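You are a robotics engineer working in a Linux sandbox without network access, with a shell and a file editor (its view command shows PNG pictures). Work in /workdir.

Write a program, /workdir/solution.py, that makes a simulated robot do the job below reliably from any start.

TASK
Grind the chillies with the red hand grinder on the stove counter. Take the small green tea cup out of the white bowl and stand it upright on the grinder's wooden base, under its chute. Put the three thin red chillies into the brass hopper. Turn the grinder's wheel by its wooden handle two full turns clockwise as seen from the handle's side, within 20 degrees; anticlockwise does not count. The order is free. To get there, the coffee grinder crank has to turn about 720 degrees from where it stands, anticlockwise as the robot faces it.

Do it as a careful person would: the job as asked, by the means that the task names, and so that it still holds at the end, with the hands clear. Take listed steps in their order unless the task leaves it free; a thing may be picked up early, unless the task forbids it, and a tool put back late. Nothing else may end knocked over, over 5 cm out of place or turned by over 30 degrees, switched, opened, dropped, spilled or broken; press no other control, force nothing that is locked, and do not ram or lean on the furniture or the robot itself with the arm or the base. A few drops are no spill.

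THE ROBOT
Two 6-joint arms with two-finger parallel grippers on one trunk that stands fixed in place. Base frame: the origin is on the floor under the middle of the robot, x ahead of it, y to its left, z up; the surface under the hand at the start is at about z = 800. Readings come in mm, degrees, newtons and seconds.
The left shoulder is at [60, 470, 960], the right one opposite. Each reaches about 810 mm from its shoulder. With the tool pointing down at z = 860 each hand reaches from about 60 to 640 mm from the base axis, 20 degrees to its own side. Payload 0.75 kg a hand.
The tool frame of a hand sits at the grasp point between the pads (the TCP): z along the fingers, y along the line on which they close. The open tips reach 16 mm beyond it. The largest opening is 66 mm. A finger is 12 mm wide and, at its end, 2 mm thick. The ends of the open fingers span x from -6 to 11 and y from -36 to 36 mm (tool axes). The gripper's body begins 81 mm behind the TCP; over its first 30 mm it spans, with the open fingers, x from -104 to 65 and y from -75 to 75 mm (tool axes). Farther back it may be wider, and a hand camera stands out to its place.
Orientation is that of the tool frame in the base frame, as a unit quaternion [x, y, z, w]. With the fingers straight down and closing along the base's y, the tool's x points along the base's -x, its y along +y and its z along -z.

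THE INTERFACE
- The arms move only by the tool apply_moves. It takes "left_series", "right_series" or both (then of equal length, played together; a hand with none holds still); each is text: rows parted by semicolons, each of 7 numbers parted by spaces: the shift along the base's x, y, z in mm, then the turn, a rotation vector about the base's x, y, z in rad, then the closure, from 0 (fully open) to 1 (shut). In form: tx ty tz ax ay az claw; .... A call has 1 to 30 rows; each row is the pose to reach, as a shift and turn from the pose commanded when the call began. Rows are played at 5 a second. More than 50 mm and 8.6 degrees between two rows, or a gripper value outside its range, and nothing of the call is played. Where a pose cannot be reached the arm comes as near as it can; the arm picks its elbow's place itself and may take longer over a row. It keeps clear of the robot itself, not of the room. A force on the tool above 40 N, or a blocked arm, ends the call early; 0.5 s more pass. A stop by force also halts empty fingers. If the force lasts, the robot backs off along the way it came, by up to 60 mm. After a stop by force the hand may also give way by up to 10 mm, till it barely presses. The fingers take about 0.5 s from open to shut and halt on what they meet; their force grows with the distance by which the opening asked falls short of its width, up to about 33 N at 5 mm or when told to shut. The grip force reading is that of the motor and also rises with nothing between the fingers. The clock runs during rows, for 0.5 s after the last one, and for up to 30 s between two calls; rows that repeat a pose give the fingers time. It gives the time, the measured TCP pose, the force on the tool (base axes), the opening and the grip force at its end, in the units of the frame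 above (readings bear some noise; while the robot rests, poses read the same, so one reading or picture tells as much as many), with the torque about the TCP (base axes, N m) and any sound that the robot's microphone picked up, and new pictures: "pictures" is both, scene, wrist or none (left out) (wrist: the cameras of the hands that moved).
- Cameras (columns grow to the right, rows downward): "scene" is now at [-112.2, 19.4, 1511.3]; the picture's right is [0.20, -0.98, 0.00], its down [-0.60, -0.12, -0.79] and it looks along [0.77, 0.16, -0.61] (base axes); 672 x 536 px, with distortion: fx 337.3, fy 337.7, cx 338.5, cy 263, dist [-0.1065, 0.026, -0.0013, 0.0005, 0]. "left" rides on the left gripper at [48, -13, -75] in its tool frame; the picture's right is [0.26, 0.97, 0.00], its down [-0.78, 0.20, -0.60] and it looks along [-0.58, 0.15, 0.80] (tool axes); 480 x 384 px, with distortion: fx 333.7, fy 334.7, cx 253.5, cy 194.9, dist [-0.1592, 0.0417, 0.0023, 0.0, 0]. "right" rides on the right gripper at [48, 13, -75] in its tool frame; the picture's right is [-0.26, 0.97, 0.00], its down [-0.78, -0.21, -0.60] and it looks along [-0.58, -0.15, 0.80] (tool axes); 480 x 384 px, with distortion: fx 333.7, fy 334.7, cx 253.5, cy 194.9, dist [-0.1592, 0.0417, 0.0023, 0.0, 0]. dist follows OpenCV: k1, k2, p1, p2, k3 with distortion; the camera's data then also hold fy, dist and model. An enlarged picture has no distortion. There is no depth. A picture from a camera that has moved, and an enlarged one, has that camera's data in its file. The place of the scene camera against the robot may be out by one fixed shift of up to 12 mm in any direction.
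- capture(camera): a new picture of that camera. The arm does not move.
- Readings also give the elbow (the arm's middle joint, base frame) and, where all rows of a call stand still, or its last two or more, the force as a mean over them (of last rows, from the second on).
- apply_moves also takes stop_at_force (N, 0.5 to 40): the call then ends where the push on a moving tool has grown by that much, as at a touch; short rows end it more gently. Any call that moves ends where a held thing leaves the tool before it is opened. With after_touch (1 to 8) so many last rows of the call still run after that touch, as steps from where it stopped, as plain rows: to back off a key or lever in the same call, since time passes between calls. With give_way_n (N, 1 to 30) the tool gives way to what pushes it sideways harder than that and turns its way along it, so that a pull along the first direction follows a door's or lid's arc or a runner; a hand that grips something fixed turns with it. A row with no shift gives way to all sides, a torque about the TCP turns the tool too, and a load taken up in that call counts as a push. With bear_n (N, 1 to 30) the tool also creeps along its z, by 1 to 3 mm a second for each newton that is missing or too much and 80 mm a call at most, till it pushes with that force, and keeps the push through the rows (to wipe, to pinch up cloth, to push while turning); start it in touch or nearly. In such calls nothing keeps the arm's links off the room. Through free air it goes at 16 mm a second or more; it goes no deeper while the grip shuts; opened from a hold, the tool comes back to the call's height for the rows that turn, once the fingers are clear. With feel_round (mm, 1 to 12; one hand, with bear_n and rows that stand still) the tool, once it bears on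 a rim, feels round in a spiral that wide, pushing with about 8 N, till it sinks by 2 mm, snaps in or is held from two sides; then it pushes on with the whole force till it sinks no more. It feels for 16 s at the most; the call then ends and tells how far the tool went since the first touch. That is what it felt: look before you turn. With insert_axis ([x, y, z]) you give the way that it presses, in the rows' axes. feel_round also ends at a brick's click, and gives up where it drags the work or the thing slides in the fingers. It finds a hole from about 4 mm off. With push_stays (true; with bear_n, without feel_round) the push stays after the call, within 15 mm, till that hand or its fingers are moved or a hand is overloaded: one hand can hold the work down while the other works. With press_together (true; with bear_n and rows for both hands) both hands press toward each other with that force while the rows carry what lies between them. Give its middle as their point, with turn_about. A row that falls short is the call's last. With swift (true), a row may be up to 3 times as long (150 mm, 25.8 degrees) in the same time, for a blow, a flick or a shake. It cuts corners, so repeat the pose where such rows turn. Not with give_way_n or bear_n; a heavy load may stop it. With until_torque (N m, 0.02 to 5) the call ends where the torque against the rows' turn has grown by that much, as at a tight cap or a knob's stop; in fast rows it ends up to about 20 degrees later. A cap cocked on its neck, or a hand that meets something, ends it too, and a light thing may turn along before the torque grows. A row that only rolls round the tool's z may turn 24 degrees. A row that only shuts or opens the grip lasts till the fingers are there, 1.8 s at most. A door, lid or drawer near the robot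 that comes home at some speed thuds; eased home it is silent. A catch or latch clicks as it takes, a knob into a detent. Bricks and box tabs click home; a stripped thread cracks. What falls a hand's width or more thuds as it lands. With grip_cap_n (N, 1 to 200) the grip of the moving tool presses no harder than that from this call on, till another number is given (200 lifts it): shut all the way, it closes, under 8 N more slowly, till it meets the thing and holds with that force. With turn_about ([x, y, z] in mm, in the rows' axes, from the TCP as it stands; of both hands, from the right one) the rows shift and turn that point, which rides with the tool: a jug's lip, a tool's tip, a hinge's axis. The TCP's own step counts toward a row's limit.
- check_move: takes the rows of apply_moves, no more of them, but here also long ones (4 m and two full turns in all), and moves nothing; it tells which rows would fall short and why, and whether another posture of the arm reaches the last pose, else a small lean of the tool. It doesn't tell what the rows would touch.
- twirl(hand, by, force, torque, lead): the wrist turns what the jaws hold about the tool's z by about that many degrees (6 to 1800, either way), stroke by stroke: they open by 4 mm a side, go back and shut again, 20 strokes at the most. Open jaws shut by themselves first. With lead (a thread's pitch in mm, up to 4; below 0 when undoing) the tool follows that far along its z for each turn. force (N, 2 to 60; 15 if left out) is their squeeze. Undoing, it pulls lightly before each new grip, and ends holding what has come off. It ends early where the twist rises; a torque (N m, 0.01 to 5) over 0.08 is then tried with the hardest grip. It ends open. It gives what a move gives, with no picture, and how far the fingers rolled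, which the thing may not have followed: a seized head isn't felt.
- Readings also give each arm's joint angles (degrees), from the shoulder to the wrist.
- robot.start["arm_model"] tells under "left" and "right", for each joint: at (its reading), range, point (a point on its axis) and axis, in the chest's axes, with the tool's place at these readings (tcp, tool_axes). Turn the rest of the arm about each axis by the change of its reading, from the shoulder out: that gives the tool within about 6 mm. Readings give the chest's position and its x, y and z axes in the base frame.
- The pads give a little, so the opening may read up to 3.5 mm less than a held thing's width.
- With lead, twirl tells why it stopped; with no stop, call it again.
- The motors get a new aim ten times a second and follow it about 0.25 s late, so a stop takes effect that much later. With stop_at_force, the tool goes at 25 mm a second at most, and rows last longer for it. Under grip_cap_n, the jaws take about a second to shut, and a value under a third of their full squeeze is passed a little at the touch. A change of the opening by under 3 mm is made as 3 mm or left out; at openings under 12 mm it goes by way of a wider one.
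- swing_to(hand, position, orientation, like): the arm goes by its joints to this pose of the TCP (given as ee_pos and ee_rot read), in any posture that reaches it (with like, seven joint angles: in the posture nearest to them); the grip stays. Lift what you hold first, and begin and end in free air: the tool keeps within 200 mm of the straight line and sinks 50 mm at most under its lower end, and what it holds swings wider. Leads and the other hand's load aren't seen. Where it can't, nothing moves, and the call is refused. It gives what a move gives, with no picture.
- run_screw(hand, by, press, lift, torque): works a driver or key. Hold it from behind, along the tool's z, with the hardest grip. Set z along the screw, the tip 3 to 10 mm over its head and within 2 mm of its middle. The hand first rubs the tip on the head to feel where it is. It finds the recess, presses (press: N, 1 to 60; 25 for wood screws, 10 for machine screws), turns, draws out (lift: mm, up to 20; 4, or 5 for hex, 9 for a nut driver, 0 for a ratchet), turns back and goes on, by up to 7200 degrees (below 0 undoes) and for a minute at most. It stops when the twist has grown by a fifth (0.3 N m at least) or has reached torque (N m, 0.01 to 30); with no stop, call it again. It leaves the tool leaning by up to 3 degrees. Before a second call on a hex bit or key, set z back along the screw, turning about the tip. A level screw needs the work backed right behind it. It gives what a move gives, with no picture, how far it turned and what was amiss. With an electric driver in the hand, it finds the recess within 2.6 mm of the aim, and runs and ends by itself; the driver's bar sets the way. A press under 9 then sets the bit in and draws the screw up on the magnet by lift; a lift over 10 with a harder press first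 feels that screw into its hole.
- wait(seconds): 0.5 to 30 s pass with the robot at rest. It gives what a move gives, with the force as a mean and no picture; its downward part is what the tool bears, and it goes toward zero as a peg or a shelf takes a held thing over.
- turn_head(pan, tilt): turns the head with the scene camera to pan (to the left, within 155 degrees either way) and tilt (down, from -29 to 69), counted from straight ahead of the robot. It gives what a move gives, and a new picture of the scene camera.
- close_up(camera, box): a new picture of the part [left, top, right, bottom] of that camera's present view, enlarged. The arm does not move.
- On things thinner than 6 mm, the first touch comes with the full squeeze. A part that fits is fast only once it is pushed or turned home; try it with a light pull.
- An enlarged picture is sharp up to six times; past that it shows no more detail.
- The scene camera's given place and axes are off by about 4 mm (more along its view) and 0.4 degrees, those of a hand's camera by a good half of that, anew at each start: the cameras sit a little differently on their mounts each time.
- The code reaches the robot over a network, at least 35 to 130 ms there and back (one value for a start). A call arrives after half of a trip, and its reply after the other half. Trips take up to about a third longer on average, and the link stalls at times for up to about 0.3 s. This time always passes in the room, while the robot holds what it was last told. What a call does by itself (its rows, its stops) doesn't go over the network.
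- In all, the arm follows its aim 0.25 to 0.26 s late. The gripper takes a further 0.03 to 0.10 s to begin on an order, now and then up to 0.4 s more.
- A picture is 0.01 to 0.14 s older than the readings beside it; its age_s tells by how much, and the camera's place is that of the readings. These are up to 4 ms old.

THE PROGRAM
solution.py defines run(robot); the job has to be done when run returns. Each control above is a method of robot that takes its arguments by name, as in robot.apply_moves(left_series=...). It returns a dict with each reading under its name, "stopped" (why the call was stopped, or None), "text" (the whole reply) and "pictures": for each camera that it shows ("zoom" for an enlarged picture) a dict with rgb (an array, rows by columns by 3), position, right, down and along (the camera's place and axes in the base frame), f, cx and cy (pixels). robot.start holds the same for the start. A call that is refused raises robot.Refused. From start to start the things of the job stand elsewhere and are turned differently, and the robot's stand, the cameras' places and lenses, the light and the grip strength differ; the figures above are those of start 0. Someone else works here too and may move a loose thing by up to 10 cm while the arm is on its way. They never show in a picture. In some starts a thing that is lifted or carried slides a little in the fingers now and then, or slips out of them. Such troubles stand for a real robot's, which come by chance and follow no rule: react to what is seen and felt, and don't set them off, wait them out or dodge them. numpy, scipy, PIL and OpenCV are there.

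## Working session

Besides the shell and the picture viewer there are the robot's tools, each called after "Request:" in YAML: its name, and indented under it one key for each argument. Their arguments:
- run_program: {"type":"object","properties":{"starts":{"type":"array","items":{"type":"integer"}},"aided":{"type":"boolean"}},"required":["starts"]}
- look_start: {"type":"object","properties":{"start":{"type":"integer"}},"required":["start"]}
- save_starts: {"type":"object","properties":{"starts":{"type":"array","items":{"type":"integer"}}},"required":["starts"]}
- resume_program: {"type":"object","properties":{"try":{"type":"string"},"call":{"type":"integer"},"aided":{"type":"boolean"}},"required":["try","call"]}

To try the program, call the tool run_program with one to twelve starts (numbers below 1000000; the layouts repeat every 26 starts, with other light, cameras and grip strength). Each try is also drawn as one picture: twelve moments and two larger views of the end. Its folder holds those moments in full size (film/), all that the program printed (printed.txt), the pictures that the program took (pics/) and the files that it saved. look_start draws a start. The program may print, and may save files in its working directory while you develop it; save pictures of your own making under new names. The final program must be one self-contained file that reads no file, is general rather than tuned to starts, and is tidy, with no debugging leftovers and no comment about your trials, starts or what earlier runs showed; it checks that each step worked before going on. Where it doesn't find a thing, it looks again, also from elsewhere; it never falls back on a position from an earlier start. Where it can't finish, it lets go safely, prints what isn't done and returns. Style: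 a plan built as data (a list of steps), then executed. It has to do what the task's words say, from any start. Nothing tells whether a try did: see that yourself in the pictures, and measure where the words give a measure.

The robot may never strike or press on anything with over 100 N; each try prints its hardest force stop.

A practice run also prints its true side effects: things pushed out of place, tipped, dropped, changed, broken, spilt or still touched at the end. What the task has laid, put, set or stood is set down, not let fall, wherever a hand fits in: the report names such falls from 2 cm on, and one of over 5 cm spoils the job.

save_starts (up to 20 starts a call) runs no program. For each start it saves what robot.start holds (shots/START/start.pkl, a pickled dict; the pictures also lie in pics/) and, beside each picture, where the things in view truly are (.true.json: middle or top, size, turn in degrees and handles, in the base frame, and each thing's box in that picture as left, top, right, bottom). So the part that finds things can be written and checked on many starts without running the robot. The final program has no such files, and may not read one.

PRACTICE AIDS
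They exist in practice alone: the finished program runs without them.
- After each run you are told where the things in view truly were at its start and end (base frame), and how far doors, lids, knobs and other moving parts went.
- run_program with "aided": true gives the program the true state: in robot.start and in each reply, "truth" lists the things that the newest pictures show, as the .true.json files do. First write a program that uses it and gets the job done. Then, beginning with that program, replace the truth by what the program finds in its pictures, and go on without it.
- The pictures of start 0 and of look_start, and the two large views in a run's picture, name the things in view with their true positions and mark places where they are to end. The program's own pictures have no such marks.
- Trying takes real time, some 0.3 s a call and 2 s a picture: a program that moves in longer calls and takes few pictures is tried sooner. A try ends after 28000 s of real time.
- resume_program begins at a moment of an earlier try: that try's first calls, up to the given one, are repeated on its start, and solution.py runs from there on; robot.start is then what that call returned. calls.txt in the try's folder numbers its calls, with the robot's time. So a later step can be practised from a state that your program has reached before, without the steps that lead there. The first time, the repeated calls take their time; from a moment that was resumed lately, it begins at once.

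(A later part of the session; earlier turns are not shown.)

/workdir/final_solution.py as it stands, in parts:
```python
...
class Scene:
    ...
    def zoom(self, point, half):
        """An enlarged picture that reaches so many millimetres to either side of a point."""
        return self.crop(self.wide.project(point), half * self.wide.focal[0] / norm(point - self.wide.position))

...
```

Request:
resume_program:
  try: "027_start240"
  call: 319

```text
start 240: the program ran to its end; ended at 750 s after 5 calls; force stops 0; side effects: none; picture: runs/031_start240/film.png
truly, at the start (base frame, mm): tea cup middle [685.0, -136.0, 837.0], turned -90.0 degrees; coffee grinder chute top [429.0, -60.0, 818.0], turned -9.0 degrees; chilli middle [452.0, -235.0, 805.0], turned -141.0 degrees; coffee grinder middle [437.0, -9.0, 936.0], turned -9.0 degrees; chilli middle [467.0, 150.0, 805.0], turned 105.0 degrees; chilli middle [473.0, -293.0, 805.0], turned -15.0 degrees; coffee grinder crank middle [499.0, -1.0, 962.0], turned to 0.1 degrees (shut 0.0, open 360.0)
truly, at the end (base frame, mm): tea cup middle [416.0, -56.0, 841.0], turned -86.0 degrees; coffee grinder chute top [410.0, -57.0, 818.0], turned -10.0 degrees; chilli middle [432.0, 23.0, 1019.0], turned -118.0 degrees; coffee grinder middle [419.0, -5.0, 936.0], turned -10.0 degrees; chilli middle [418.0, 22.0, 1022.0], turned 125.0 degrees; chilli middle [424.0, 27.0, 1017.0], turned -119.0 degrees; coffee grinder crank middle [480.0, 2.0, 961.0], turned to -715.2 degrees (shut 0.0, open 360.0); stock powder jar lid middle [740.0, 158.0, 1015.0], turned -90.0 degrees; stock powder jar middle [740.0, 158.0, 912.0], turned -90.0 degrees; serving bowl middle [685.0, -136.0,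 836.0], turned -90.0 degrees
truly, parts that move: coffee grinder crank turns from 0 (shut) to 360 (open) degrees: 0.1 at the start, -715.2 to 0.2 on the way, -715.2 at the end; hob right zone button slides from 0 (shut) to 2 (open) mm: -0 at the start, -0 to -0 on the way, -0 at the end; hob plus button slides from 0 (shut) to 2 (open) mm: -0 at the start, -0 to -0 on the way, -0 at the end; hob power button slides from 0 (shut) to 2 (open) mm: -0 at the start, -0 to -0 on the way, -0 at the end; kettle lid turns from 0 (shut) to 82 (open) degrees: -0 at the start, -0 to -0 on the way, -0 at the end
hopper [ 428.   15. 1005.] 0.83
looked with left 37 160
```

Request:
resume_program:
  try: "027_start241"
  call: 219

```text
start 241: the program ran to its end; ended at 578 s after 5 calls; force stops 0; side effects: none; picture: runs/032_start241/film.png
truly, at the start (base frame, mm): tea cup middle [635.0, -186.0, 837.0], turned -90.0 degrees; coffee grinder chute top [400.0, -26.0, 818.0], turned -149.0 degrees; chilli middle [493.0, -314.0, 805.0], turned 155.0 degrees; coffee grinder middle [427.0, -70.0, 936.0], turned -149.0 degrees; chilli middle [441.0, 103.0, 805.0], turned -145.0 degrees; chilli middle [511.0, -254.0, 805.0], turned -170.0 degrees; coffee grinder crank middle [384.0, -116.0, 962.0], turned to 0.1 degrees (shut 0.0, open 360.0); hob plus button middle [600.0, 520.0, 860.0], slid to -0.0 (shut 0.0, open 2.0); hob right zone button middle [600.0, 390.0, 860.0], slid to -0.0 (shut 0.0, open 2.0); hob power button middle [600.0, 590.0, 860.0], slid to -0.0 (shut 0.0, open 2.0)
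truly, at the end (base frame, mm): tea cup middle [402.0, -23.0, 841.0], turned -56.0 degrees; coffee grinder chute top [400.0, -26.0, 818.0], turned -149.0 degrees; chilli middle [440.0, -97.0, 1017.0], turned -149.0 degrees; coffee grinder middle [427.0, -70.0, 936.0], turned -149.0 degrees; chilli middle [447.0, -103.0, 1023.0], turned -136.0 degrees; chilli middle [433.0, -91.0, 1019.0], turned -142.0 degrees; coffee grinder crank middle [384.0, -116.0, 962.0], turned to -718.5 degrees (shut 0.0, open 360.0); stock powder jar lid middle [690.0, 108.0, 1015.0], turned -90.0 degrees; serving bowl middle [635.0, -186.0, 836.0], turned -90.0 degrees; stock powder jar middle [690.0, 108.0, 912.0], turned -90.0 degrees; hob plus button middle [600.0, 520.0, 860.0], slid to -0.0 (shut 0.0, open 2.0); hob right zone button middle [600.0, 390.0, 860.0], slid to -0.0 (shut 0.0, open 2.0); hob power button middle [600.0, 590.0, 860.0], slid to -0.0 (shut 0.0, open 2.0)
truly, parts that move: coffee grinder crank turns from 0 (shut) to 360 (open) degrees: 0.1 at the start, -718.5 to 0.1 on the way, -718.5 at the end; hob plus button slides from 0 (shut) to 2 (open) mm: -0 at the start, -0 to -0 on the way, -0 at the end; hob right zone button slides from 0 (shut) to 2 (open) mm: -0 at the start, -0 to -0 on the way, -0 at the end; hob power button slides from 0 (shut) to 2 (open) mm: -0 at the start, -0 to -0 on the way, -0 at the end
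hopper [ 439.  -92. 1005.] 0.82
looked with right 37 160
```

Request:
resume_program:
  try: "027_start243"
  call: 203

```text
start 243: the program ran to its end; ended at 484 s after 5 calls; force stops 1, the hardest at 40 N; side effects: none; picture: runs/033_start243/film.png
truly, at the start (base frame, mm): tea cup middle [735.0, -186.0, 837.0], turned -90.0 degrees; chilli middle [559.0, -291.0, 805.0], turned -75.0 degrees; coffee grinder middle [485.0, -59.0, 936.0], turned 180.0 degrees; chilli middle [638.0, 198.0, 805.0], turned -4.0 degrees; chilli middle [584.0, -362.0, 805.0], turned -129.0 degrees; coffee grinder crank middle [426.0, -76.0, 962.0], turned to 0.1 degrees (shut 0.0, open 360.0)
truly, at the end (base frame, mm): tea cup middle [487.0, -7.0, 841.0], turned -67.0 degrees; chilli middle [486.0, -89.0, 1025.0], turned -174.0 degrees; coffee grinder middle [485.0, -59.0, 936.0], turned 180.0 degrees; chilli middle [487.0, -97.0, 1024.0], turned 1.0 degrees; chilli middle [485.0, -87.0, 1017.0], turned -109.0 degrees; coffee grinder crank middle [426.0, -76.0, 962.0], turned to -717.0 degrees (shut 0.0, open 360.0); stock powder jar lid middle [790.0, 108.0, 1015.0], turned -90.0 degrees; serving bowl middle [735.0, -186.0, 836.0], turned -90.0 degrees
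truly, parts that move: coffee grinder crank turns from 0 (shut) to 360 (open) degrees: 0.1 at the start, -717 to 0.2 on the way, -717 at the end; hob right zone button slides from 0 (shut) to 2 (open) mm: -0 at the start, -0 to -0 on the way, -0 at the end; hob plus button slides from 0 (shut) to 2 (open) mm: -0 at the start, -0 to -0 on the way, -0 at the end; hob power button slides from 0 (shut) to 2 (open) mm: -0 at the start, -0 to -0 on the way, -0 at the end
hopper [ 485.  -95. 1005.] 0.73
looked with right 37 160
```

Request:
resume_program:
  try: "027_start244"
  call: 253

```text
start 244: the program ran to its end; ended at 570 s after 5 calls; force stops 0; side effects: none; picture: runs/034_start244/film.png
truly, at the start (base frame, mm): tea cup middle [685.0, -136.0, 837.0], turned -90.0 degrees; coffee grinder chute top [468.0, 30.0, 818.0], turned -90.0 degrees; chilli middle [541.0, -311.0, 805.0], turned 178.0 degrees; coffee grinder middle [520.0, 30.0, 936.0], turned -90.0 degrees; chilli middle [512.0, 208.0, 805.0], turned -141.0 degrees; chilli middle [483.0, -69.0, 805.0], turned -159.0 degrees; coffee grinder crank middle [537.0, -29.0, 962.0], turned to 0.1 degrees (shut 0.0, open 360.0)
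truly, at the end (base frame, mm): tea cup middle [471.0, 29.0, 841.0], turned -116.0 degrees; coffee grinder chute top [468.0, 30.0, 818.0], turned -90.0 degrees; chilli middle [547.0, 36.0, 1019.0], turned -137.0 degrees; coffee grinder middle [520.0, 29.0, 936.0], turned -90.0 degrees; chilli middle [554.0, 24.0, 1022.0], turned -153.0 degrees; chilli middle [553.0, 29.0, 1017.0], turned -136.0 degrees; coffee grinder crank middle [536.0, -30.0, 962.0], turned to -718.1 degrees (shut 0.0, open 360.0); stock powder jar lid middle [740.0, 158.0, 1015.0], turned -90.0 degrees; stock powder jar middle [740.0, 158.0, 912.0], turned -90.0 degrees; cooking wine bottle middle [880.0, 165.0, 923.0], turned -90.0 degrees; serving bowl middle [685.0, -136.0, 836.0], turned -90.0 degrees
truly, parts that move: coffee grinder crank turns from 0 (shut) to 360 (open) degrees: 0.1 at the start, -718.1 to 1.4 on the way, -718.1 at the end; hob right zone button slides from 0 (shut) to 2 (open) mm: -0 at the start, -0 to -0 on the way, -0 at the end; hob plus button slides from 0 (shut) to 2 (open) mm: -0 at the start, -0 to -0 on the way, -0 at the end; hob power button slides from 0 (shut) to 2 (open) mm: -0 at the start, -0 to -0 on the way, -0 at the end
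hopper [ 535.   33. 1005.] 0.78
looked with left 44 160
```

```bash
cd /workdir && cp final_solution.py solution.py && md5sum solution.py runs/027_start245/solution.py && grep -c "^def run" solution.py && tail -12 solution.py && python3 - <<'E'
import glob,cv2,numpy as np
ims=[]
for d in sorted(glob.glob('runs/02[89]_*')+glob.glob('runs/03[0-4]_*')):
    im=cv2.resize(cv2.imread(sorted(glob.glob(d+'/pics/*zoom.png'))[-1]),(320,256),interpolation=cv2.INTER_AREA)
    cv2.putText(im,d[-3:],(4,20),0,.7,(0,255,0),2); ims.append(im)
ims.append(0*ims[0])
cv2.imwrite('m2.png',np.vstack([np.hstack(ims[:4]),np.hstack(ims[4:8])]))
E
```

```text
3520e1c4e25fb3f0ad00d14db9d1cdc5  solution.py
3520e1c4e25fb3f0ad00d14db9d1cdc5  runs/027_start245/solution.py
1
        job.let_go()


def run(robot):
    job = Job(robot)
    for step in PLAN:
        carry_out(job, *step)
        if not job.surveyed():
            print("Not done: the grinder was not found, so nothing was touched.")
            return
    for name, _, check, _ in (FEED, STAND, TURN, PUT_BACK, PARK):
        print(("Done: " if check(job) else "Not done: ") + name + ".")
```

View /workdir/m2.png

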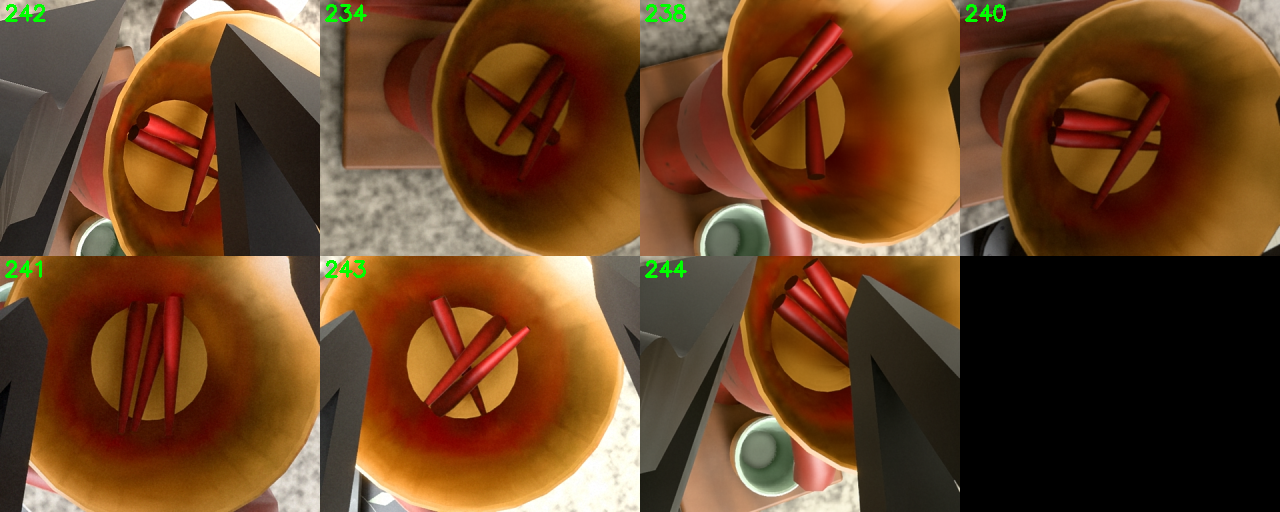

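```bash
cd /workdir && grep -n -i "stop\|force" runs/027_start243/calls.txt runs/027_start243/printed.txt | head; cat runs/027_start243/printed.txt; python3 -m py_compile solution.py && cmp solution.py final_solution.py && echo final-ok
```

```text
Done: put the chillies into the hopper.
Done: stand the cup under the chute.
Done: turn the wheel twice.
Done: put the grinder back.
Done: draw the hands back.
final-ok
```

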